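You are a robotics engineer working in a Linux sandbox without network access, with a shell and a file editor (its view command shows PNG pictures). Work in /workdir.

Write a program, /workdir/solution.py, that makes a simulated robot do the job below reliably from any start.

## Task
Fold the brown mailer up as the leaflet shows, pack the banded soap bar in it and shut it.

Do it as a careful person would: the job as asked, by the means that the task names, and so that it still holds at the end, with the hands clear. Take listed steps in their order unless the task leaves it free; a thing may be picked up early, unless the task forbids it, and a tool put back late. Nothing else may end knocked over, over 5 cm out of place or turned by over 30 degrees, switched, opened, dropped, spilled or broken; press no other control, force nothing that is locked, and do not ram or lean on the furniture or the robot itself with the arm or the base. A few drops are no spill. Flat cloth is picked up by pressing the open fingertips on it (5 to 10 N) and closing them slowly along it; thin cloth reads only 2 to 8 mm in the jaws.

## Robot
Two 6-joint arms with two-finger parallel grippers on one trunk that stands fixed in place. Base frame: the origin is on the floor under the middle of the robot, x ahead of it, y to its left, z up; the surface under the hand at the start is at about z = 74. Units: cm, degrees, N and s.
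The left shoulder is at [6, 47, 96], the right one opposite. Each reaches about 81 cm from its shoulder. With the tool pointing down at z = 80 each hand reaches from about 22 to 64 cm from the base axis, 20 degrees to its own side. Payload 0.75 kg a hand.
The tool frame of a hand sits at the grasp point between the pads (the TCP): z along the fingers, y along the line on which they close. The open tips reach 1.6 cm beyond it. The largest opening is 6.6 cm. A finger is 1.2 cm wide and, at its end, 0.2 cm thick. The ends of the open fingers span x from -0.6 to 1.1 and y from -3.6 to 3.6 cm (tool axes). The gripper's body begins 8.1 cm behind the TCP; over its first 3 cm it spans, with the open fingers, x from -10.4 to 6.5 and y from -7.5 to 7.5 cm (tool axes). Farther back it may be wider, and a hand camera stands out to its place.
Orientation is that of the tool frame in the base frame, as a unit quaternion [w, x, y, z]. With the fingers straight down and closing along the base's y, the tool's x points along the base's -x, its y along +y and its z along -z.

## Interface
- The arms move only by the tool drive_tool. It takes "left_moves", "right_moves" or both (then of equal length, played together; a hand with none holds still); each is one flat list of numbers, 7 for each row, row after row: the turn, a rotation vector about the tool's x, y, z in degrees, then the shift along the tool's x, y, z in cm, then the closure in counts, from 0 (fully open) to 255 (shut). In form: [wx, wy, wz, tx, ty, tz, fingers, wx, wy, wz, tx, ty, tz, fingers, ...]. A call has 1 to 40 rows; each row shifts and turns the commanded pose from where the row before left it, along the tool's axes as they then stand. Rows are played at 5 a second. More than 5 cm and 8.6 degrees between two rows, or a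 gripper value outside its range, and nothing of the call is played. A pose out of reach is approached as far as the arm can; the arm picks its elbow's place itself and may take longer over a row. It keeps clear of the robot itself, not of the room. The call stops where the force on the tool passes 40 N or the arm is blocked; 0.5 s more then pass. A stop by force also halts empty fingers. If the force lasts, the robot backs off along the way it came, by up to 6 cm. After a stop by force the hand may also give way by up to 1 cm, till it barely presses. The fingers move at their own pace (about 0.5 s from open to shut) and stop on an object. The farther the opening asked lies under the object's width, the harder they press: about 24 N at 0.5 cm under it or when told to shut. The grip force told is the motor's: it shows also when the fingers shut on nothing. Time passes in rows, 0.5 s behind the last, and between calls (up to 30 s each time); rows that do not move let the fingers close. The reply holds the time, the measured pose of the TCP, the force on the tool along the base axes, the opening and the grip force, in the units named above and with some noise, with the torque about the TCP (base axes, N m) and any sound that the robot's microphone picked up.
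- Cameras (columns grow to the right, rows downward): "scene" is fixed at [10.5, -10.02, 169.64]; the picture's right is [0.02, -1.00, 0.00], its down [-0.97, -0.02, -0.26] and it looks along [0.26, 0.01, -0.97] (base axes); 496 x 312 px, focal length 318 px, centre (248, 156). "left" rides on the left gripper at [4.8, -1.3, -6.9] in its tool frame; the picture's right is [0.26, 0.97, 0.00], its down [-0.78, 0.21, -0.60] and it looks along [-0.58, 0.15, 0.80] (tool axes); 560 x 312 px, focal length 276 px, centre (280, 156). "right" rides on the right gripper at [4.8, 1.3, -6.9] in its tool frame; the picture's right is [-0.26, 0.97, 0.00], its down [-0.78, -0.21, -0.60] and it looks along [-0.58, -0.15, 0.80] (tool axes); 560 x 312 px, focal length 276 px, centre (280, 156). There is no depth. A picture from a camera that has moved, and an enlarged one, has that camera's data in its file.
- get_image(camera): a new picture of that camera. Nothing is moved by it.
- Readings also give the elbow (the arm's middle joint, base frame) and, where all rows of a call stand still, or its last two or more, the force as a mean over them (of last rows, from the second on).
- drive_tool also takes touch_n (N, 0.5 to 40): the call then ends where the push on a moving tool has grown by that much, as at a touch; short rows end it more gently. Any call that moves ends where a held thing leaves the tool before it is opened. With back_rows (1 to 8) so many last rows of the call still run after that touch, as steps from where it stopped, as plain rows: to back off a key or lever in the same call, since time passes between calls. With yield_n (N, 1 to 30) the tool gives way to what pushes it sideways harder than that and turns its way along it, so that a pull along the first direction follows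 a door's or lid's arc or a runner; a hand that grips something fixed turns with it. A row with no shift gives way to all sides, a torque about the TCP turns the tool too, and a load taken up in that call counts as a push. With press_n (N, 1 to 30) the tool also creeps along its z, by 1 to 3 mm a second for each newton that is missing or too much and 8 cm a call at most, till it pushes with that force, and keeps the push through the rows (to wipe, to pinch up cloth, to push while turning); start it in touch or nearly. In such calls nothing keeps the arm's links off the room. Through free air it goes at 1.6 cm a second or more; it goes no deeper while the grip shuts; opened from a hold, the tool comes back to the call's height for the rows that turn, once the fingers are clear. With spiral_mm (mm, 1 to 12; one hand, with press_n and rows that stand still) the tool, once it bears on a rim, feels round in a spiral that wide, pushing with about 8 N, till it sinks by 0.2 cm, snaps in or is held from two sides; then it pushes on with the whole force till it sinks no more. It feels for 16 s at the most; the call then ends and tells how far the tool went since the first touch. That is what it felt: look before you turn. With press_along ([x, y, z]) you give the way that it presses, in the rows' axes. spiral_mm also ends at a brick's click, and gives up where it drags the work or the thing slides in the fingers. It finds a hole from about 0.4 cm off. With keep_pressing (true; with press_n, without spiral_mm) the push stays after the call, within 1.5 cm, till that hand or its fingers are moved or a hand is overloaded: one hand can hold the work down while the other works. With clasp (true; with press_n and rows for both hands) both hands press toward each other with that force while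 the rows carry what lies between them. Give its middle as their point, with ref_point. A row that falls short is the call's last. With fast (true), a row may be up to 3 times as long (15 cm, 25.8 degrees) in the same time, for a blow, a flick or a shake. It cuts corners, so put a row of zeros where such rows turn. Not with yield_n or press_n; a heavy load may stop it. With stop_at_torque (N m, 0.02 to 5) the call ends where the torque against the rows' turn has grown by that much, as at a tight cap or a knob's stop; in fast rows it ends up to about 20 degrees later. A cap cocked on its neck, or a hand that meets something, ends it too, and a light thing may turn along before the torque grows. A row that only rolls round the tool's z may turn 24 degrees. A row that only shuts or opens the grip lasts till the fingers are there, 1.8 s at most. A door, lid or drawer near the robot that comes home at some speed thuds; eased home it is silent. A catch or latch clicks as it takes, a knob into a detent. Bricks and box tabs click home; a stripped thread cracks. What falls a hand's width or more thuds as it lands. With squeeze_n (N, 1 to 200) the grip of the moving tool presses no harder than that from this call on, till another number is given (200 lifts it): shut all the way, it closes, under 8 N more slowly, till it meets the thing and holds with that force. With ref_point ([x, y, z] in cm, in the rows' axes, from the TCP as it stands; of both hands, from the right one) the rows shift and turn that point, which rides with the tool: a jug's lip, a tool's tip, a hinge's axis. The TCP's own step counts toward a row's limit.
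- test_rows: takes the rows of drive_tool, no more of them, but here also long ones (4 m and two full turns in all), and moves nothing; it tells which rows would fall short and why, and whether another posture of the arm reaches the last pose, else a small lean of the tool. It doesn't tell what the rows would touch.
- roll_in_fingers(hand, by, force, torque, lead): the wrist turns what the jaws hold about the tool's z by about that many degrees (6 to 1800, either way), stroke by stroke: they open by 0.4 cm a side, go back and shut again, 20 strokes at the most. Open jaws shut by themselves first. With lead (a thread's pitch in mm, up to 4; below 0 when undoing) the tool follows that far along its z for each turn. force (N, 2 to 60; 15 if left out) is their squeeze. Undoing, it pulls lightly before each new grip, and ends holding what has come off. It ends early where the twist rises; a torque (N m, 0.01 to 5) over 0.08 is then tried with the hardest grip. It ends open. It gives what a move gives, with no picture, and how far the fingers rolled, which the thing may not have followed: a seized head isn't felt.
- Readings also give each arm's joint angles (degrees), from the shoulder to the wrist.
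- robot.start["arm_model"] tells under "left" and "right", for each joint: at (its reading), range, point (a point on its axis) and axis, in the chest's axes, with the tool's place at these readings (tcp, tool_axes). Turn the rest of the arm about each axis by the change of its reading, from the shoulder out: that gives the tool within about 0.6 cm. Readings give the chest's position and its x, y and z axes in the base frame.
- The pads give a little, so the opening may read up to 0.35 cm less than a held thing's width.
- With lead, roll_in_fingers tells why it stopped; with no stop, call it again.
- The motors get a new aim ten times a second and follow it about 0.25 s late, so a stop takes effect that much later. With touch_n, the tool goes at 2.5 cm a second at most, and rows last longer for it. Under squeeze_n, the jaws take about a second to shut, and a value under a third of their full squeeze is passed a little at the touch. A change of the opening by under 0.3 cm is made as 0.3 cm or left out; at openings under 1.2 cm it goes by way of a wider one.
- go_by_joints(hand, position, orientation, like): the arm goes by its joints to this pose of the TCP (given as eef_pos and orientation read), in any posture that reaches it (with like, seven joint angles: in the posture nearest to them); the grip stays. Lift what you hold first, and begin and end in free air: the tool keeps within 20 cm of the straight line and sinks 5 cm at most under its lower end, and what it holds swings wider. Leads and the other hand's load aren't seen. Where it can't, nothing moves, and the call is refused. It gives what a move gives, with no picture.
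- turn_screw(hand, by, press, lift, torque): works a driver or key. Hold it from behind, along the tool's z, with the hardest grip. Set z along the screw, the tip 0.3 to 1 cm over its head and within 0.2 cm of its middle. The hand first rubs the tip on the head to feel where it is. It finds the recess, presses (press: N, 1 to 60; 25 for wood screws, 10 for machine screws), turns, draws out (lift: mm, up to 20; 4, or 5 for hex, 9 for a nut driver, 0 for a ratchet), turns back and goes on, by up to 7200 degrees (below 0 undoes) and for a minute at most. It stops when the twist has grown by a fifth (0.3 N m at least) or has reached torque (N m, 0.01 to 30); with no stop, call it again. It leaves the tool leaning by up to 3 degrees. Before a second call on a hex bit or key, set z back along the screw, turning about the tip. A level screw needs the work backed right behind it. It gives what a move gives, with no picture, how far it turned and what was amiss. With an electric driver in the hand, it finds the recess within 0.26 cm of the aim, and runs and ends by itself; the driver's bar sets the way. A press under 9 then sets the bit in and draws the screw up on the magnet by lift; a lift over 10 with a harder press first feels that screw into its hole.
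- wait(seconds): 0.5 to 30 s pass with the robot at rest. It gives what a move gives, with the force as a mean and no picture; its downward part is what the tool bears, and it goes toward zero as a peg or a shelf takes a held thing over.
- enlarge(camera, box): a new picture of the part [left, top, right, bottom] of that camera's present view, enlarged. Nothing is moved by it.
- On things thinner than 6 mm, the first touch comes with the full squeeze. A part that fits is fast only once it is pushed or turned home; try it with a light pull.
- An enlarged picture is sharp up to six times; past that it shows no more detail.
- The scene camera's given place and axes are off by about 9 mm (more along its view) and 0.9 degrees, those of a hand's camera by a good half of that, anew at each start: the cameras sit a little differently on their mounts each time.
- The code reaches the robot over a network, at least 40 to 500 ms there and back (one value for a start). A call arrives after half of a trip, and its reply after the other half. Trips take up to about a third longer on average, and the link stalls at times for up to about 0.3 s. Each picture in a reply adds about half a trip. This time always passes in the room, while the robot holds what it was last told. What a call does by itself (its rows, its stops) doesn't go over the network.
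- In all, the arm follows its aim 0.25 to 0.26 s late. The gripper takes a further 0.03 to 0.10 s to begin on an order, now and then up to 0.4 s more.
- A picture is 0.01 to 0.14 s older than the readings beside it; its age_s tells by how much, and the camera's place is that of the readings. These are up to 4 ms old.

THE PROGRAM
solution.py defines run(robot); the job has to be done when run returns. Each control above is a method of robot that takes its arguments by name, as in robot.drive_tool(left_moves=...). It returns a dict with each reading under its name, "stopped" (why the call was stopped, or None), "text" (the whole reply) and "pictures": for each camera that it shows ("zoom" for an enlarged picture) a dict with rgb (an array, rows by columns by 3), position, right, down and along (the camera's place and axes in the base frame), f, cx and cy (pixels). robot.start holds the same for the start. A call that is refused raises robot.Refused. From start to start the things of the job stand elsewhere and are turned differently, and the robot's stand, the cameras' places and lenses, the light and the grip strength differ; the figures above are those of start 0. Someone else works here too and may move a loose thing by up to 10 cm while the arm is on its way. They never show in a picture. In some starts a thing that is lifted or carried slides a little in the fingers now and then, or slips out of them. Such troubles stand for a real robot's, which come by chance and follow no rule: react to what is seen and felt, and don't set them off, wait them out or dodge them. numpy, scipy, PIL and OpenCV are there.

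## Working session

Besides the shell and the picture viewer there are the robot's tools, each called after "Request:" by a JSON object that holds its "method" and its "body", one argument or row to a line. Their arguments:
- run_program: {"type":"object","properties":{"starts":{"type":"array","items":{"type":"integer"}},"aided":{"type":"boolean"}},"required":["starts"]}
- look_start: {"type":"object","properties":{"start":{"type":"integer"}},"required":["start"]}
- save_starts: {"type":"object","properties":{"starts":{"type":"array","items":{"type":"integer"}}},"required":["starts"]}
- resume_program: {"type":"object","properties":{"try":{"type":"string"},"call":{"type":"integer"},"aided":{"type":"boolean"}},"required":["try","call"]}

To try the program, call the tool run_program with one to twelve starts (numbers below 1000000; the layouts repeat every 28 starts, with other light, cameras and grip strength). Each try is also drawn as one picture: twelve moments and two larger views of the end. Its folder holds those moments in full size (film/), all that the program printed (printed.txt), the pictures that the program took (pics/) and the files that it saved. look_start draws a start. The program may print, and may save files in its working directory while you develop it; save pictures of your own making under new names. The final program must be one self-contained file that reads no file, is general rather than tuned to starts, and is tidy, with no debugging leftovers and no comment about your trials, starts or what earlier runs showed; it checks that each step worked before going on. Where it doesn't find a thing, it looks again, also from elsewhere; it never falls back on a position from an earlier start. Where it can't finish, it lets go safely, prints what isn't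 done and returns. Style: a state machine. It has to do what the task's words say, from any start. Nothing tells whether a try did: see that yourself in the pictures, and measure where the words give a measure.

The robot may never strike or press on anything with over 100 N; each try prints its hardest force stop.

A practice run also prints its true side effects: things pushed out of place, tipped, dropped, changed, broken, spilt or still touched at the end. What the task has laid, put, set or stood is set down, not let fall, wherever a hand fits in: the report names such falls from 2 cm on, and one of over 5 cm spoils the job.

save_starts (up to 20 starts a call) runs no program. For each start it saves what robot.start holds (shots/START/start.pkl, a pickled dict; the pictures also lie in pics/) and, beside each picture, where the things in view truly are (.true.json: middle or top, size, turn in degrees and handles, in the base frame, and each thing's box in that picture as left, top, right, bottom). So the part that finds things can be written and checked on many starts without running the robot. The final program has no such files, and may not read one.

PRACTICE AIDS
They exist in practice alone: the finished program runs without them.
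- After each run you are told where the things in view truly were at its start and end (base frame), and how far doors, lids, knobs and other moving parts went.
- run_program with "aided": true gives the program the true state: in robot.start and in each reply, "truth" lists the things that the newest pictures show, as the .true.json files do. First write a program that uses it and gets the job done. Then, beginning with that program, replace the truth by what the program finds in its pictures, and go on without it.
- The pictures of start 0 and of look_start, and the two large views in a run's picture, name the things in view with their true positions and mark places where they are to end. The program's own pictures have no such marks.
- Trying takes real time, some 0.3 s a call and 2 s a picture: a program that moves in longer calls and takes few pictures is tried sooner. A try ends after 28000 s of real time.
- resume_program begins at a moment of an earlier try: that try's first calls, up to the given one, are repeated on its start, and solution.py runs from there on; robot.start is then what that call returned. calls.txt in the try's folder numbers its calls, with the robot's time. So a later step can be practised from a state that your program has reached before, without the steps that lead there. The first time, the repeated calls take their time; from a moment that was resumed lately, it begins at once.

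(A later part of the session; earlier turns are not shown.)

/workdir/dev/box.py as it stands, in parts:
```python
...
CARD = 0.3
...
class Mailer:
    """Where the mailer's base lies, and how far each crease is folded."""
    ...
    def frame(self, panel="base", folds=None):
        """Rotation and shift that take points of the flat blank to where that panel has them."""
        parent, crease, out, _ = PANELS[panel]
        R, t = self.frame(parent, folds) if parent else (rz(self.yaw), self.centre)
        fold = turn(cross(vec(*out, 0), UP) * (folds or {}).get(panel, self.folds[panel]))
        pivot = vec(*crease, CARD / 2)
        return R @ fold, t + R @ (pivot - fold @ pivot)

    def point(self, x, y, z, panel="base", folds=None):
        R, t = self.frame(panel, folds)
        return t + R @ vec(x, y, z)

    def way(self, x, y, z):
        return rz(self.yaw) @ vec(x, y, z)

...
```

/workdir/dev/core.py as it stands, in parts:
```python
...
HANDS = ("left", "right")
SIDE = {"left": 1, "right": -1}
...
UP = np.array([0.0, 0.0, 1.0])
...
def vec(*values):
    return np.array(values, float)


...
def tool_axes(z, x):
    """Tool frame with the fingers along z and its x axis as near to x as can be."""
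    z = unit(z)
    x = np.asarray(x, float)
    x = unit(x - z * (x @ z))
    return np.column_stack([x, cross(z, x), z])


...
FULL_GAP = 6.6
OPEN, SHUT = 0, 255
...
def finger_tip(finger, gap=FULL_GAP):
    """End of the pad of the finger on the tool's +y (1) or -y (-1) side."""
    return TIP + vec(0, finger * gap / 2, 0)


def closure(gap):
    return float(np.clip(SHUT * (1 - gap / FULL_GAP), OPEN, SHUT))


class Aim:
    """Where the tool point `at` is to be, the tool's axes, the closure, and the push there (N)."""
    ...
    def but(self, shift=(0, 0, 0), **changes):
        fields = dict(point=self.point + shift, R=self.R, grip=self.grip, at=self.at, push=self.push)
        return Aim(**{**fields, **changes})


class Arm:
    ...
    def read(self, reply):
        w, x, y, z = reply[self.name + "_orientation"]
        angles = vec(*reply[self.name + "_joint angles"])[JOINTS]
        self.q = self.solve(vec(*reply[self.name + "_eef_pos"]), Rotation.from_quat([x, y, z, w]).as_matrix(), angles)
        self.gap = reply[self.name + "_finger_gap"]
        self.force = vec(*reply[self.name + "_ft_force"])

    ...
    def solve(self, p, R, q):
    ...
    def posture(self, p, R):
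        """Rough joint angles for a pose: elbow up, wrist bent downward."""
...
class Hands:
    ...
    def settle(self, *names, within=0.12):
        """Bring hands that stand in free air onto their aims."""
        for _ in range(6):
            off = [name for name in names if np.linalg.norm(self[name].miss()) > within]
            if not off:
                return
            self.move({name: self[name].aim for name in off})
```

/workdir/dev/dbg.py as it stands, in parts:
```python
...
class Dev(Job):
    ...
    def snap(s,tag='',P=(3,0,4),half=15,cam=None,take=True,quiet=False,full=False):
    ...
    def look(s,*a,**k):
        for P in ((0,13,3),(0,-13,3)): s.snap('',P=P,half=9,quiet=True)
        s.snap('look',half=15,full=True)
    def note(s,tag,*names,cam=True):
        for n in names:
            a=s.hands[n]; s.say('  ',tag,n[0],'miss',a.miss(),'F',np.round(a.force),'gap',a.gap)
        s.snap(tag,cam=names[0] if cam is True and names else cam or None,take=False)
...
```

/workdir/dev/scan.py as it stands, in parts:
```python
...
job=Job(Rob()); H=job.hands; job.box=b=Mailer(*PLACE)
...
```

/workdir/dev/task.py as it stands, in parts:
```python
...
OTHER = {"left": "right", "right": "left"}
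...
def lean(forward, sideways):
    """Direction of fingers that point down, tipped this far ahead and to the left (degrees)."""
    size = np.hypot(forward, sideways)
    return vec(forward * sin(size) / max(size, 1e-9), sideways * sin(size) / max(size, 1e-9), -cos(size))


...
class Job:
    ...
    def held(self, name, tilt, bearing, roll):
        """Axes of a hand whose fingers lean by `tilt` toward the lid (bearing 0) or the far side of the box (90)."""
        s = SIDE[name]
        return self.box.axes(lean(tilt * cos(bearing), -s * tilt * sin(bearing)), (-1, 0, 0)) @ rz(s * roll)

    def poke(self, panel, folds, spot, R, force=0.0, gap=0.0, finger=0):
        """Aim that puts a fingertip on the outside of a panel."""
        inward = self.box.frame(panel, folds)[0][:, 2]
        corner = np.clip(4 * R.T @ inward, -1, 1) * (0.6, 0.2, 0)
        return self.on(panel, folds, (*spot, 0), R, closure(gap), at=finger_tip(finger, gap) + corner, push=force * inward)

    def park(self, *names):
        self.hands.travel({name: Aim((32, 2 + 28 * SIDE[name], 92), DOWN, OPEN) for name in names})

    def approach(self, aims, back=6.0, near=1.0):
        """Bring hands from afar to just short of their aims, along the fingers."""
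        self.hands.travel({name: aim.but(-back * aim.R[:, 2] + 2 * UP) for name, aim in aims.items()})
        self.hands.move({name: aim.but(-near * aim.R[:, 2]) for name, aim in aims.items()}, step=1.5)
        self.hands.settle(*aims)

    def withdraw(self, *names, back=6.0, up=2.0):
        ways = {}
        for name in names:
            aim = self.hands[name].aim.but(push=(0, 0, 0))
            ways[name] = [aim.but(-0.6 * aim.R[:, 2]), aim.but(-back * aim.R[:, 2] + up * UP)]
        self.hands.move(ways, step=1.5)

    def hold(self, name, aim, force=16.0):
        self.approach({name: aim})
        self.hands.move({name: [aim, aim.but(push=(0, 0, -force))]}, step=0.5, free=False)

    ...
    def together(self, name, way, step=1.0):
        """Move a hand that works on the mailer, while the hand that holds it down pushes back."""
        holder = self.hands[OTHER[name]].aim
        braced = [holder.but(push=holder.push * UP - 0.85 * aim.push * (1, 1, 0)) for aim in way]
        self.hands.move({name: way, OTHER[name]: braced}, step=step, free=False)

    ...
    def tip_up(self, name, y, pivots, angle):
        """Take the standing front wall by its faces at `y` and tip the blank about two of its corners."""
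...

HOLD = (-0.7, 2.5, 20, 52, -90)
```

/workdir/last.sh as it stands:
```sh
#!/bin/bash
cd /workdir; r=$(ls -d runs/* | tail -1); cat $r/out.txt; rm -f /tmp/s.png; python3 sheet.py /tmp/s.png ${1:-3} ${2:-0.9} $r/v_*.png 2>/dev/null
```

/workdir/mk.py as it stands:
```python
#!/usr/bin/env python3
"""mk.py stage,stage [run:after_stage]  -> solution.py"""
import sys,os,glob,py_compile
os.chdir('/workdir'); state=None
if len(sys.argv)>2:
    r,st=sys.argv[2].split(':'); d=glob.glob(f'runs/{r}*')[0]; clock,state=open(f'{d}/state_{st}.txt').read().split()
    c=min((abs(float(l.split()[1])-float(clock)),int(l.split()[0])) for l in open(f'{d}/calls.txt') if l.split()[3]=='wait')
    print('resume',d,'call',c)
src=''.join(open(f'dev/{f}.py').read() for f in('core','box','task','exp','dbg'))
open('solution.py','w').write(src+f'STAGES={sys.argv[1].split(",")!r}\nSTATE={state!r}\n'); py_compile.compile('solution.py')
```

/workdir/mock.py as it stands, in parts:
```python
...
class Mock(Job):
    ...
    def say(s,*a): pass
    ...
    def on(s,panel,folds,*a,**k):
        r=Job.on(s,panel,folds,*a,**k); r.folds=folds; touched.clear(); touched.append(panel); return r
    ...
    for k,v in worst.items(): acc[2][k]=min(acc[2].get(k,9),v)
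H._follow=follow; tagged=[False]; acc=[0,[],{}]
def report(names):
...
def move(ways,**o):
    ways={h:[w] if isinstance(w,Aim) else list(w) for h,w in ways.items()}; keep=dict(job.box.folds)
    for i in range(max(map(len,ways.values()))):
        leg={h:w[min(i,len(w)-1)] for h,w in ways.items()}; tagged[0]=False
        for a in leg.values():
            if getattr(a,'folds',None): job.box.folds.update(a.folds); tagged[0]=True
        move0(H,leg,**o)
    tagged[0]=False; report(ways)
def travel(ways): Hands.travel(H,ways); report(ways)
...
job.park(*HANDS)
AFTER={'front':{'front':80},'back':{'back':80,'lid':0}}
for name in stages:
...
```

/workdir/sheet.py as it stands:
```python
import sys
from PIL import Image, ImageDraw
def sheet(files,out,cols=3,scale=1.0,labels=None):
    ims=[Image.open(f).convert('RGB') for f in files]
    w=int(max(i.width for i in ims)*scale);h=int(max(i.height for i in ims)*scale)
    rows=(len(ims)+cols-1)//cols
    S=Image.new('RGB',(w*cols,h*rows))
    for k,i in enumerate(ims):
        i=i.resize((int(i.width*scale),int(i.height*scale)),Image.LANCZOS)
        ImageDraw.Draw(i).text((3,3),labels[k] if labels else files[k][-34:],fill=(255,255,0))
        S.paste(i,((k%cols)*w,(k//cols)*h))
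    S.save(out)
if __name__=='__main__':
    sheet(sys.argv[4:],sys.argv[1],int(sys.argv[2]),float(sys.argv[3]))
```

View /tmp/s.png

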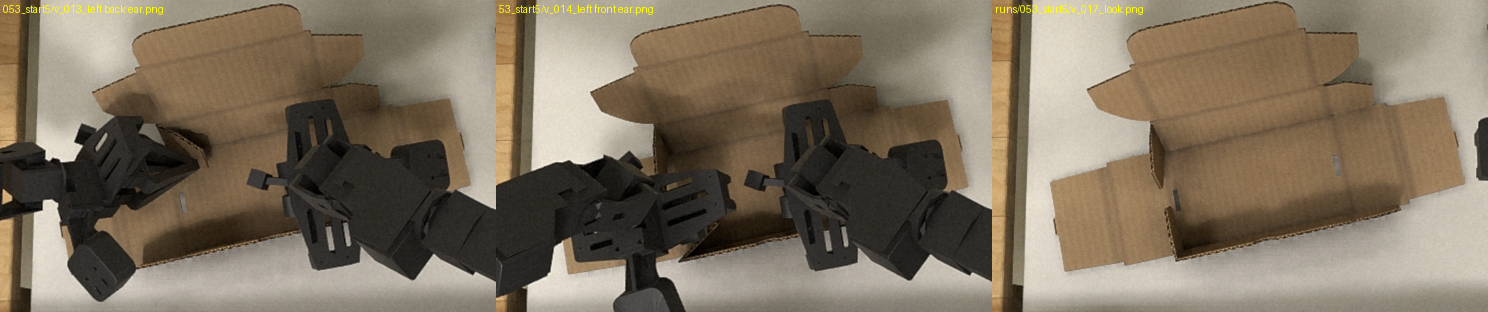

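```bash
cd /workdir; cat > dev/exp.py <<'E'

def s_stand(self):
    box, hands = self.box, self.hands
    box.folds.update(front=75, back=69, lid=4)
    def pinch(angle, gap):
        axes = box.frame("front", {"front": angle})[0]
        return self.on("front", {"front": angle}, (-7.4, -1.5, CARD / 2), tool_axes(axes @ vec(1, 0, 0), axes @ vec(0, -1, 0)), closure(gap))
    self.approach({"right": pinch(78, 3)}, near=0.0)
    hands.move({"right": pinch(78, 0)}, free=False, dwell=2)
    hands.move({"right": pinch(94, 0).but(push=(0,0,-10))}, free=False, step=.5)
    self.note("pinched", "right", cam=False)
    R = self.held("left", 45, 100, 0)
    lid = lambda a, f=0: self.poke("lid", {"back": a, "lid": 4}, (19.5, 5.0), R, f)
    self.approach({"left": lid(58)})
    hands.move({"left": [lid(a, 1) for a in np.linspace(65, 97, 5)]}, free=False, step=1)
    self.robot.wait(seconds=3)
    self.note("pushed", "left", cam=False)
    hands.move({"left": [lid(a) for a in np.linspace(90, 62, 4)]}, free=False, step=2)
    hands.move({"right": [pinch(94, 0), pinch(84, 0), pinch(84, 3)]}, free=False, step=.5)
    self.note("free", cam=False)
    self.withdraw(*HANDS)
    self.note("free", cam=False)
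    self.park(*HANDS)
Job.s_stand = s_stand
E
python3 - <<'E'
s=open('/workdir/dev/dbg.py').read()
s=s.replace("""        for P in ((0,13,3),(0,-13,3)): s.snap('',P=P,half=9,quiet=True)
        s.snap('look',half=15,full=True)
""","""        s.snap('look',half=15)
""")
open('/workdir/dev/dbg.py','w').write(s)
m=open('/workdir/mock.py').read()
m=m.replace("'back':{'back':80,'lid':0}","'back':{'back':80,'lid':0},'earsl':{'left front ear':85,'left back ear':85},'earsr':{'right front ear':85,'right back ear':85}")
open('/workdir/mock.py','w').write(m)
E
./mock.py drag,front,back,earsl,stand stand; ./mk.py stand 053:earsl
```

```text
stand
  s_stand:267 l  l.finger+1/tuck=0.0 l.finger-1/tuck=0.0 l.finger+1/left wing=0.2
  s_stand:270 l  l.finger-1/tuck=0.0 l.finger+1/tuck=0.0 l.finger+1/left wing=0.2
  withdraw:58<s_stand:273 lr  l.finger+1/lid=0.0 l.finger-1/lid=0.0 l.finger-1/tuck=0.0 l.finger+1/tuck=0.0
rows 729
resume runs/053_start5 call (0.0, 138)
```

Request:
{"method": "resume_program", "body": {
  "try": "runs/053_start5",
  "call": 138,
  "aided": true
}}

```text
start 5: the program ran to its end; ended at 353 s after 18 calls; force stops 0; side effects: none; picture: runs/054_start5/film.png
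truly, at the start (base frame, cm): brown mailer middle [32.4, -4.2, 74.1], turned -85.0 degrees; banded soap bar middle [46.8, -27.5, 75.5], turned 14.0 degrees; brown mailer inside top [32.8, -4.1, 74.3], turned -85.0 degrees; brown mailer left outer wall middle [31.4, 7.4, 74.1], turned to -0.0 degrees (shut 90.0, open 0.0); brown mailer left wall top middle [31.1, 10.5, 74.1], turned to -0.0 degrees (shut 90.0, open 0.0); brown mailer left back ear middle [39.2, 7.2, 74.1], turned to 0.0 degrees (shut 90.0, open 0.0); brown mailer left inner wall middle [30.8, 13.5, 74.1], turned to -0.0 degrees (shut 90.0, open 0.0); brown mailer left front ear middle [23.7, 5.9, 74.1], turned to -0.0 degrees (shut 90.0, open 0.0); guest soap middle [44.8, -37.0, 76.7], turned -93.0 degrees; brown mailer back wall middle [40.3, -3.5, 74.1], turned to -0.0 degrees (shut 90.0, open 0.0); guest soap middle [38.8, -37.0, 76.7], turned -88.0 degrees; brown mailer left lid wing middle [47.2, 6.8, 74.1], turned to 0.0 degrees (shut 90.0, open 0.0); brown mailer front wall middle [24.5, -4.8, 74.1], turned to 0.0 degrees (shut 90.0, open 0.0); guest soap middle [32.8, -37.0, 76.7], turned -92.0 degrees; brown mailer lid middle [48.0, -2.8, 74.1], turned to -0.0 degrees (shut 90.0, open 0.0); brown mailer right inner wall middle [33.9, -21.8, 74.1], turned to -0.0 degrees (shut 90.0, open 0.0)
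truly, at the end (base frame, cm): brown mailer middle [35.6, 0.2, 74.1], turned -80.0 degrees; banded soap bar middle [46.8, -27.5, 75.5], turned 14.0 degrees; brown mailer inside top [36.0, 0.3, 74.3], turned -80.0 degrees; guest soap middle [32.8, -37.0, 76.7], turned -92.0 degrees; guest soap middle [26.8, -37.0, 76.7], turned -87.0 degrees; guest soap middle [38.8, -37.0, 76.7], turned -88.0 degrees; brown mailer right inner wall middle [38.7, -17.2, 74.2], turned to -0.0 degrees (shut 90.0, open 0.0); brown mailer right front ear middle [32.0, -11.4, 76.7], turned to -0.7 degrees (shut 90.0, open 0.0); brown mailer left lid wing middle [40.8, 10.9, 84.5], turned to 0.0 degrees (shut 90.0, open 0.0); brown mailer left inner wall middle [32.5, 17.6, 74.2], turned to -0.0 degrees (shut 90.0, open 0.0); brown mailer right lid wing middle [44.2, -8.1, 84.5], turned to 1.3 degrees (shut 90.0, open 0.0); brown mailer right wall top middle [38.2, -14.3, 74.2], turned to 0.5 degrees (shut 90.0, open 0.0); guest soap middle [44.8, -37.0, 76.7], turned -93.0 degrees; brown mailer left wall top middle [33.1, 14.6, 74.2], turned to -0.0 degrees (shut 90.0, open 0.0); brown mailer right outer wall middle [37.7, -11.2, 74.2], turned to 0.3 degrees (shut 90.0, open 0.0); brown mailer right back ear middle [43.2, -9.4, 76.7], turned to -1.0 degrees (shut 90.0, open 0.0)
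truly, parts that move: brown mailer left outer wall turns from 90 (shut) to 0 (open) degrees: -0 at the start, -0 to 0.1 on the way, 0.1 at the end; brown mailer left wall top turns from 90 (shut) to 0 (open) degrees: -0 at the start, -0 to -0 on the way, -0 at the end; brown mailer left back ear turns from 90 (shut) to 0 (open) degrees: 0 at the start, -1 to 141.4 on the way, 81.4 at the end; brown mailer left inner wall turns from 90 (shut) to 0 (open) degrees: -0 at the start, -0 to -0 on the way, -0 at the end; brown mailer left front ear turns from 90 (shut) to 0 (open) degrees: -0 at the start, -0 to 87.5 on the way, 87.5 at the end; brown mailer back wall turns from 90 (shut) to 0 (open) degrees: -0 at the start, -0 to 92.7 on the way, 77.6 at the end; brown mailer left lid wing turns from 90 (shut) to 0 (open) degrees: 0 at the start, 0 to 0 on the way, 0 at the end; brown mailer front wall turns from 90 (shut) to 0 (open) degrees: 0 at the start, 0 to 92.7 on the way, 80.2 at the end
```

```bash
/workdir/last.sh 3 1
```

```text
   pinched r miss [-0.16 -0.12  0.02] F [-2. -3.  9.] gap 0.2
[18] pinched M [35.5  0.1] 11.0 (0, 74.1) back=70 front=93 Lbe=81 lid=5
   pushed l miss [ 0.19  0.16 -0.25] F [-0.  2. -3.] gap 0.0
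[19] pushed M [35.5  0.1] 11.0 (0, 74.1) back=93 front=93 Lbe=81 lid=8
[20] free M [35.6  0.2] 10.0 (0, 74.1) back=78 front=80 Lbe=81 Lfe=88 lid=5
[21] free M [35.6  0.2] 10.0 (0, 74.1) back=78 front=80 Lbe=81 Lfe=88 lid=5
```

```bash
cd /workdir; python3 - <<'E'
s=open('dev/task.py').read()
s=s.replace('''

HOLD = (''','''
    def s_raise(self, name="left"):
        box, hands, other, s = self.box, self.hands, OTHER[name], SIDE[name]
        box.folds.update({"front": 80, "back": 78, "lid": 4})
        outer, top, inner = (f"{name} {part}" for part in ("outer", "top", "inner"))

        def fork(angle, load=0.0):
            bend = min(angle / 4, 12) * load
            folds = {outer: angle, top: bend, inner: bend}
            R = self.held(name, np.interp(angle, (20, 90), (55, 25)), 90, -180)
            finger, edge = int(np.sign(R[:, 1] @ box.way(0, s, 0))), np.interp(angle, (15, 45), (1, 0))
            return self.on(inner, folds, (0, s * (18.4 + 2 * edge), 0), R, OPEN, at=finger_tip(finger) - 2.5 * edge * UP,
                           push=load * 1.8 * box.frame(inner, folds)[0][:, 2])
        under = fork(12)
        hands.travel({name: under.but(box.way(0, 3.5 * s, 6))})
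        hands.move({name: under.but(box.way(0, 3.5 * s, 0.6))})
        hands.settle(name)
        lower = self.tip_up(other, 4.5 * s, ((-4.6 * s, -20.4 * s), (4.6 * s, -20.4 * s)), 5.5)
        hands.move({name: under}, step=1.5)
        self.note("forked", name)
        hands.move({other: lower}, step=0.8, free=False)
        self.withdraw(other, back=5)
        self.hold(other, Aim(box.point(-0.7, -4.0 * s, CARD), self.held(other, 22, 55, -90), SHUT), 20)
        self.together(name, [fork(a, 1) for a in np.linspace(14, 98, 8)], step=1.2)
        self.robot.wait(seconds=3)
        self.note("raised", name, cam=False)
        self.together(name, [fork(a) for a in np.linspace(90, 42, 4)], step=2.5)
        self.withdraw(name, back=4, up=0)
        self.note("free", cam=False)

    def s_roll(self, name="left"):
        box, hands, other, s = self.box, self.hands, OTHER[name], SIDE[name]
        outer, top, inner = (f"{name} {part}" for part in ("outer", "top", "inner"))

        def aim(angle, rolled, tilt, force=0.0, gap=FULL_GAP):
            R = self.held(name, tilt, 90, -180)
            finger = -int(np.sign(R[:, 1] @ box.way(0, s, 0)))
            return self.poke(inner, {outer: angle, top: rolled / 2, inner: rolled / 2}, (-1.0, 19.2 * s), R, force, gap, finger)
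        behind = aim(48, 0, 35).but(box.way(0, 4.0 * s, 0))
        hands.travel({name: behind.but(box.way(0, 2 * s, 6))})
        hands.move({name: behind})
        self.together(name, [aim(55, 5, 35, 1), aim(70, 10, 30, 1.5), aim(88, 20, 22, 2), aim(96, 35, 15, 3)], step=1.0)
        self.note("a", name, cam=False)
        self.together(name, [aim(95, 55, 10, 3), aim(92, 80, 6, 3)], step=0.8)
        self.note("b", name, cam=False)
        self.together(name, [aim(91, 100, 3, 3), aim(90, 120, 0, 3), aim(90, 140, 0, 3)], step=0.8)
        self.note("c", name, cam=False)
        R = self.held(name, 0, 90, -180)
        squeeze = Aim(box.point(-1.0, 8.5 * s, 1.6), R, SHUT)
        hands.move({name: squeeze.but(grip=closure(2.5))}, step=0.4, free=False)
        self.note("d", name, cam=False)
        hands.move({name: squeeze}, free=False, dwell=5)
        self.say(hands.reply["text"])
        self.note("e", name, cam=False)
        hands.move({name: squeeze.but(grip=closure(3.0))}, free=False, dwell=2)
        self.withdraw(name, back=7)
        self.note("f", name)


HOLD = (''')
open('dev/task.py','w').write(s)
m=open('/workdir/mock.py').read()
m=m.replace("'earsl':","'raise':{'left outer':50,'left top':0,'left inner':0},'earsl':").replace("H._follow=follow;","H._follow=follow; H.reply={'text':''};")
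open('/workdir/mock.py','w').write(m)
E
./mock.py drag,front,back,earsl,raise,roll raise; ./mk.py raise,roll 054:stand
```

```text
raise
  s_raise:268 l  l.finger-1/left inner=0.1
  approach:49<hold:61 r  r.dummy/tuck=0.8
  hold:62<s_raise:272 r  r.finger-1/right front ear=0.2
TROUBLE the left hand does not reach [33. 11. 86.] ['s_raise:273', 'together:97']
rows 768
resume runs/054_start5 call (0.0, 156)
```

```bash
cd /workdir; cat > /tmp/q.py <<'E'
exec(open('/workdir/dev/scan.py').read())
for name,pos in (('left',(35.6,0.2,10)),('right',(35.6,10,10)),('right',(35.6,10,-10)),('right',(35.6,10,25))):
  s=SIDE[name]; job.box=b=Mailer(*pos)
  for az in (90,105):
   for roll in (-180,):
    out=[]
    for ln,Y,z in ((55,18,1),(45,16,7),(35,13,9),(25,9,10),(15,6,9),(5,4,6),(0,7,2)):
        R=job.held(name,ln,az,roll); a=Aim(b.point(0,s*Y,z),R)
        q=H[name].solve(a.tcp,R,H[name].posture(a.tcp,R)); out.append(f'{q[3]:.0f},{q[4]:.0f},{q[5]:.0f}')
    print(name,pos,az,roll,' | '.join(out))
print(H['left'].limits)
E
python3 /tmp/q.py
```

```text
left (35.6, 0.2, 10) 90 -180 123,51,97 | 102,31,130 | 62,24,177 | 25,32,-141 | 10,45,-123 | 2,57,-116 | -0,55,-115
left (35.6, 0.2, 10) 105 -180 98,52,116 | 80,41,147 | 56,36,-179 | 30,40,-147 | 14,49,-128 | 4,58,-117 | -0,55,-115
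right (35.6, 10, 10) 90 -180 86,50,130 | 66,43,157 | 44,43,-176 | 24,52,-152 | 12,64,-139 | 3,81,-131 | -0,76,-131
right (35.6, 10, 10) 105 -180 69,61,145 | 56,57,166 | 41,56,-173 | 26,61,-153 | 14,70,-140 | 4,84,-131 | -0,76,-131
right (35.6, 10, -10) 90 -180 134,42,105 | 102,23,143 | 44,22,-155 | 16,38,-124 | 6,57,-114 | 2,76,-109 | -0,73,-109
right (35.6, 10, -10) 105 -180 106,46,125 | 80,34,161 | 47,34,-160 | 23,45,-131 | 10,60,-117 | 3,78,-110 | -0,73,-109
right (35.6, 10, 25) 90 -180 65,65,145 | 52,62,161 | 39,61,177 | 25,65,-167 | 14,74,-154 | 4,96,-146 | -0,82,-148
right (35.6, 10, 25) 105 -180 55,80,157 | 46,77,169 | 36,75,-179 | 25,77,-165 | 15,83,-154 | 5,96,-146 | -0,82,-148
[[-175.  175.]
 [-104.   70.]
 [   2.  178.]
 [-175.  175.]
 [-105.  126.]
 [-175.  175.]]
```

```bash
cd /workdir; python3 - <<'E'
s=open('dev/task.py').read()
s=s.replace("np.interp(angle, (20, 90), (55, 25)), 90, -180)","np.interp(angle, (20, 90), (55, 42)), 95, 0)")
s=s.replace("behind = aim(48, 0, 35).but(box.way(0, 4.0 * s, 0))","behind = aim(48, 0, 20).but(box.way(0, 4.0 * s, 0))").replace("[aim(55, 5, 35, 1), aim(70, 10, 30, 1.5), aim(88, 20, 22, 2), aim(96, 35, 15, 3)]","[aim(50, 0, 20, 1), aim(70, 10, 20, 1.5), aim(88, 20, 18, 2), aim(96, 35, 14, 3)]")
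s=s.replace("box.point(-0.7, -4.0 * s, CARD), self.held(other, 22, 55, -90)","box.point(-0.7, -3.5 * s, CARD), self.held(other, 18, 52, -90)")
open('dev/task.py','w').write(s)
E
./mock.py drag,front,back,earsl,raise,roll raise; ./mk.py raise,roll 054:stand
```

```text
raise
  s_raise:268 l  l.finger+1/left inner=0.1
  approach:49<hold:61 r  r.dummy/tuck=0.8
roll
  together:97<s_roll:295 lr  l.rail/r.cam=0.8
  s_roll:299 l  l.rail/r.cam=1.0
  s_roll:301 l  l.finger+1/left top=0.0 l.finger-1/left front ear=0.0 l.finger-1/left top=0.0 l.finger-1/left outer=0.0 l.finger+1/left front ear=0.2 l.finger+1/left outer=0.2 l.rail/r.cam=1.0
  s_roll:304 l  l.rail/r.cam=1.0
  withdraw:58<s_roll:305 l  l.rail/r.cam=1.1
rows 842
resume runs/054_start5 call (0.0, 156)
```

Request:
{"method": "resume_program", "body": {
  "try": "runs/054_start5",
  "call": 156,
  "aided": true
}}

```text
start 5: the program ran to its end; ended at 440 s after 40 calls; force stops 0; side effects: order box is still touched; picture: runs/055_start5/film.png
truly, at the start (base frame, cm): brown mailer middle [32.4, -4.2, 74.1], turned -85.0 degrees; banded soap bar middle [46.8, -27.5, 75.5], turned 14.0 degrees; brown mailer inside top [32.8, -4.1, 74.3], turned -85.0 degrees; brown mailer left outer wall middle [31.4, 7.4, 74.1], turned to -0.0 degrees (shut 90.0, open 0.0); brown mailer left wall top middle [31.1, 10.5, 74.1], turned to -0.0 degrees (shut 90.0, open 0.0); brown mailer left back ear middle [39.2, 7.2, 74.1], turned to 0.0 degrees (shut 90.0, open 0.0); brown mailer left inner wall middle [30.8, 13.5, 74.1], turned to -0.0 degrees (shut 90.0, open 0.0); brown mailer left front ear middle [23.7, 5.9, 74.1], turned to -0.0 degrees (shut 90.0, open 0.0); guest soap middle [44.8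, -37.0, 76.7], turned -93.0 degrees; brown mailer back wall middle [40.3, -3.5, 74.1], turned to -0.0 degrees (shut 90.0, open 0.0); guest soap middle [38.8, -37.0, 76.7], turned -88.0 degrees; brown mailer left lid wing middle [47.2, 6.8, 74.1], turned to 0.0 degrees (shut 90.0, open 0.0); brown mailer front wall middle [24.5, -4.8, 74.1], turned to 0.0 degrees (shut 90.0, open 0.0); guest soap middle [32.8, -37.0, 76.7], turned -92.0 degrees; brown mailer lid middle [48.0, -2.8, 74.1], turned to -0.0 degrees (shut 90.0, open 0.0); brown mailer right inner wall middle [33.9, -21.8, 74.1], turned to -0.0 degrees (shut 90.0, open 0.0)
truly, at the end (base frame, cm): brown mailer middle [35.9, -0.1, 74.1], turned -80.0 degrees; banded soap bar middle [46.8, -27.5, 75.5], turned 14.0 degrees; brown mailer inside top [36.3, -0.1, 74.3], turned -80.0 degrees; brown mailer left inner wall middle [34.1, 9.5, 80.5], turned to 66.0 degrees (shut 90.0, open 0.0); brown mailer front wall middle [30.3, -1.1, 76.8], turned to 79.7 degrees (shut 90.0, open 0.0); brown mailer right outer wall middle [37.9, -11.6, 74.2], turned to 0.5 degrees (shut 90.0, open 0.0); brown mailer right front ear middle [32.2, -11.7, 76.7], turned to -0.7 degrees (shut 90.0, open 0.0); brown mailer left wall top middle [33.7, 11.8, 78.9], turned to 32.9 degrees (shut 90.0, open 0.0); brown mailer back wall middle [41.6, 0.9, 76.8], turned to 76.1 degrees (shut 90.0, open 0.0); brown mailer left lid wing middle [41.3, 10.7, 84.5], turned to 0.0 degrees (shut 90.0, open 0.0); brown mailer left front ear middle [31.0, 7.7, 77.1], turned to 87.6 degrees (shut 90.0, open 0.0); brown mailer right back ear middle [43.5, -9.7, 76.7], turned to -1.0 degrees (shut 90.0, open 0.0); brown mailer left back ear middle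 [37.9, 9.2, 77.2], turned to 81.5 degrees (shut 90.0, open 0.0); brown mailer right wall top middle [38.5, -14.6, 74.2], turned to 0.9 degrees (shut 90.0, open 0.0); brown mailer lid middle [43.0, 1.2, 84.4], turned to 4.8 degrees (shut 90.0, open 0.0); brown mailer right lid wing middle [44.7, -8.4, 84.5], turned to 1.3 degrees (shut 90.0, open 0.0)
truly, parts that move: brown mailer left outer wall turns from 90 (shut) to 0 (open) degrees: -0 at the start, -0 to 93 on the way, 52.8 at the end; brown mailer left wall top turns from 90 (shut) to 0 (open) degrees: -0 at the start, -0 to 62.5 on the way, 32.9 at the end; brown mailer left back ear turns from 90 (shut) to 0 (open) degrees: 0 at the start, 0 to 100.7 on the way, 81.5 at the end; brown mailer left inner wall turns from 90 (shut) to 0 (open) degrees: -0 at the start, -0 to 122.9 on the way, 66 at the end; brown mailer left front ear turns from 90 (shut) to 0 (open) degrees: -0 at the start, -0 to 106.7 on the way, 87.6 at the end; brown mailer back wall turns from 90 (shut) to 0 (open) degrees: -0 at the start, -0 to 92.7 on the way, 76.1 at the end; brown mailer left lid wing turns from 90 (shut) to 0 (open) degrees: 0 at the start, 0 to 0 on the way, 0 at the end; brown mailer front wall turns from 90 (shut) to 0 (open) degrees: 0 at the start, 0 to 92.7 on the way, 79.7 at the end
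```

```bash
/workdir/last.sh 3 0.9
```

```text
   forked l miss [-0.19 -0.12 -0.03] F [-2.  0. -3.] gap 6.61
[22] forked M [35.6 -0.1] 11.0 (6, 75.4) back=76 front=82 Lbe=81 Lfe=88 lid=5 Ro=2
   raised l miss [0.59 0.03 0.22] F [-3.  4. -0.] gap 6.58
[23] raised M [35.8 -0.1] 10.0 (0, 74.1) back=75 front=80 Lbe=101 Li=12 Lo=93 Lt=18 lid=5
[24] free M [35.8 -0.1] 10.0 (0, 74.1) back=75 front=80 Lfe=88 Lo=51 Lt=7 lid=5
   a l miss [ 0.49 -0.18  0.29] F [-0.  3.  1.] gap 6.58
[25] a M [35.8 -0.1] 10.0 (0, 74.1) back=74 front=80 Lbe=101 Lfe=107 Li=13 Lo=93 Lt=25 lid=5
   b l miss [ 0.54 -0.05  0.38] F [-2.  0.  1.] gap 6.61
[26] b M [35.8 -0.1] 10.0 (0, 74.1) back=74 front=80 Lbe=97 Lfe=92 Li=13 Lo=90 Lt=61 lid=5
   c l miss [0.61 0.01 0.35] F [ 2. -5.  1.] gap 6.61
[27] c M [35.8 -0.1] 10.0 (0, 74.1) back=74 front=80 Lbe=89 Lfe=89 Li=75 Lo=88 Lt=62 lid=5
   d l miss [ 0.65 -0.75  1.05] F [-4.  5.  5.] gap 2.52
[28] d M [35.8  0. ] 10.0 (0, 74.1) back=75 front=80 Lbe=89 Lfe=89 Li=101 Lo=89 Lt=54 lid=5
clock: 433.3
left_eef_pos: [33.61, 8.39, 77.98]
left_orientation: [-0.026, 0.998, 0.044, 0.025]
left_ft_force: [-1.6, 3.8, 9.5]
left_mean force: [-2.83, 3.72, 8.76]
left_torque: [0.04, 0.13, -0.13]
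left_finger_gap: 0.87
left_gripper_force: 29.1
left_joint angles: [56.1, 39.1, 0.0, 86.8, -5.0, 55.2, -115.9]
left_elbow: [19.09, 27.39, 115.49]
right_eef_pos: [35.92, -5.36, 75.43]
right_orientation: [-0.025, 0.626, 0.771, 0.114]
right_ft_force: [-1.1, 0.2, 15.0]
right_mean force: [-1.66, 0.2, 14.27]
right_torque: [0.33, -0.24, -0.03]
right_finger_gap: 0.0
right_gripper_force: 23.1
right_joint angles: [53.4, 41.1, 0.0, 90.3, 4.0, 35.4, 128.5]
right_elbow: [20.42, -27.6, 114.7]
left joints allow a turn about the tool's z of: [60.0, -290.0]
chest position: [-0.02, 0.02, 95.99]
chest axes: [[1.0, 0.0, 0.0004], [0.0, 1.0, -0.0002], [-0.0004, 0.0002, 1.0]]
   e l miss [ 0.6  -0.24  0.96] F [-2.  4. 10.] gap 0.87
[29] e M [35.9 -0.1] 10.0 (0, 74.1) back=76 front=80 Lbe=90 Lfe=90 Li=123 Lo=90 Lt=55 lid=5
   f l miss [ 0.67  0.22 -0.11] F [ 1. -3. -4.] gap 2.97
[30] f M [35.9 -0.1] 10.0 (0, 74.1) back=76 front=80 Lbe=82 Lfe=88 Li=66 Lo=53 Lt=33 lid=5
```

View /tmp/s.png

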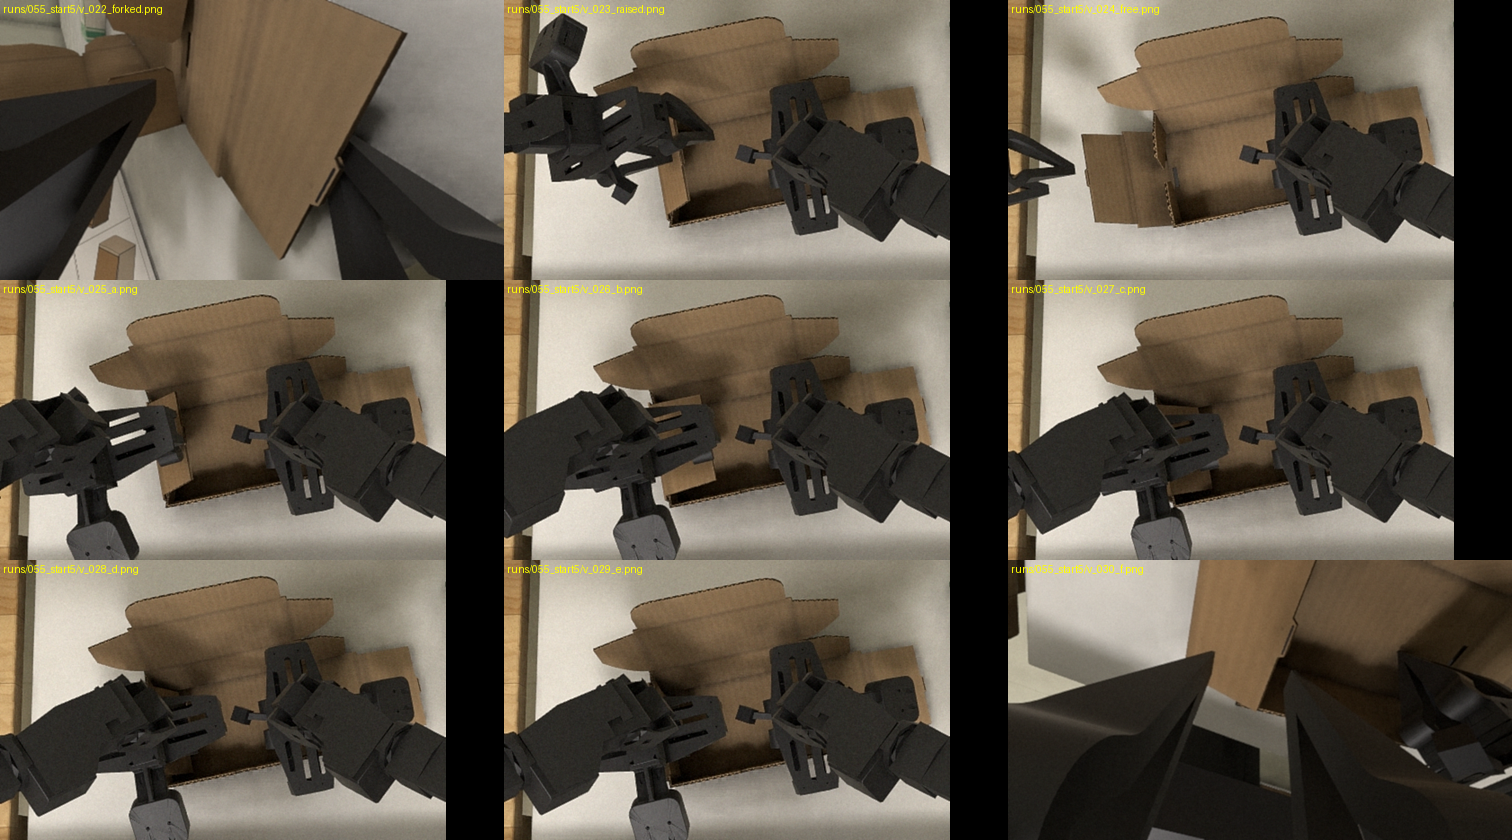

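```bash
cd /workdir; cat > dev/exp.py <<'E'

def s_creep(self):
    box, hands = self.box, self.hands
    box.folds.update(front=80)
    self.hold("left", Aim(box.point(3.9, 1.0, CARD), box.axes(lean(-20, -28), (-0.5, -0.87, 0)), SHUT), 20)
    R = self.held("right", 15, 60, -90)
    at = lambda a, f=0: self.poke("front", {"front": a}, (-9.4, -4.5), R, f)
    self.approach({"right": at(55)})
    for top, f, dwell in ((141, 5, 30), (141, 5, 0), (141, 5, 0), (152, 14, 0), (160, 22, 10)):
        self.together("right", [at(a, 4) for a in np.linspace(85, 135, 4)] + [at(top, f)], step=1.2)
        self.note(f"top{top}", "right", cam=False)
        if dwell: self.robot.wait(seconds=dwell)
        self.together("right", [at(a) for a in np.linspace(130, 60, 4)], step=2.5)
        self.note("free", cam=False)
    self.robot.wait(seconds=30)
    self.note("later", cam=False)
Job.s_creep = s_creep
E
./mock.py drag,front,creep creep; ./mk.py creep 043:front
```

```text
creep
rows 331
resume runs/043_start5 call (0.0, 58)
```

```bash
cd /workdir; ls; ls dev; wc -l dev/*.py; cat mk.py; cat last.sh
```

```text
__pycache__
dev
geo1.py
last.sh
mk.py
mk.sh
mock.py
pics
rect.py
runs
sheet.py
shots
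solution.py
start0
an1.py
an2.py
an3.py
an4.py
an5.py
box.py
coll.py
core.py
dbg.py
e1.py
e10.py
e11.py
e2.py
e3.py
e4.py
e5.py
e6.py
e7.py
e8.py
e9.py
earscan.py
exp.py
kin.py
lib0.py
scan.py
task.py
vis0.py
   16 dev/an1.py
   26 dev/an2.py
   42 dev/an3.py
   29 dev/an4.py
   22 dev/an5.py
   63 dev/box.py
   51 dev/coll.py
  350 dev/core.py
   61 dev/dbg.py
   10 dev/e1.py
   28 dev/e10.py
   16 dev/e11.py
   19 dev/e2.py
   12 dev/e3.py
   32 dev/e4.py
   28 dev/e5.py
   21 dev/e6.py
   28 dev/e7.py
   29 dev/e8.py
   20 dev/e9.py
   44 dev/earscan.py
   17 dev/exp.py
   33 dev/kin.py
  112 dev/lib0.py
   24 dev/scan.py
  309 dev/task.py
   71 dev/vis0.py
 1513 total
#!/usr/bin/env python3
"""mk.py stage,stage [run:after_stage]  -> solution.py"""
import sys,os,glob,py_compile
os.chdir('/workdir'); state=None
if len(sys.argv)>2:
    r,st=sys.argv[2].split(':'); d=glob.glob(f'runs/{r}*')[0]; clock,state=open(f'{d}/state_{st}.txt').read().split()
    c=min((abs(float(l.split()[1])-float(clock)),int(l.split()[0])) for l in open(f'{d}/calls.txt') if l.split()[3]=='wait')
    print('resume',d,'call',c)
src=''.join(open(f'dev/{f}.py').read() for f in('core','box','task','exp','dbg'))
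open('solution.py','w').write(src+f'STAGES={sys.argv[1].split(",")!r}\nSTATE={state!r}\n'); py_compile.compile('solution.py')
#!/bin/bash
cd /workdir; r=$(ls -d runs/* | tail -1); cat $r/out.txt; rm -f /tmp/s.png; python3 sheet.py /tmp/s.png ${1:-3} ${2:-0.9} $r/v_*.png 2>/dev/null
```

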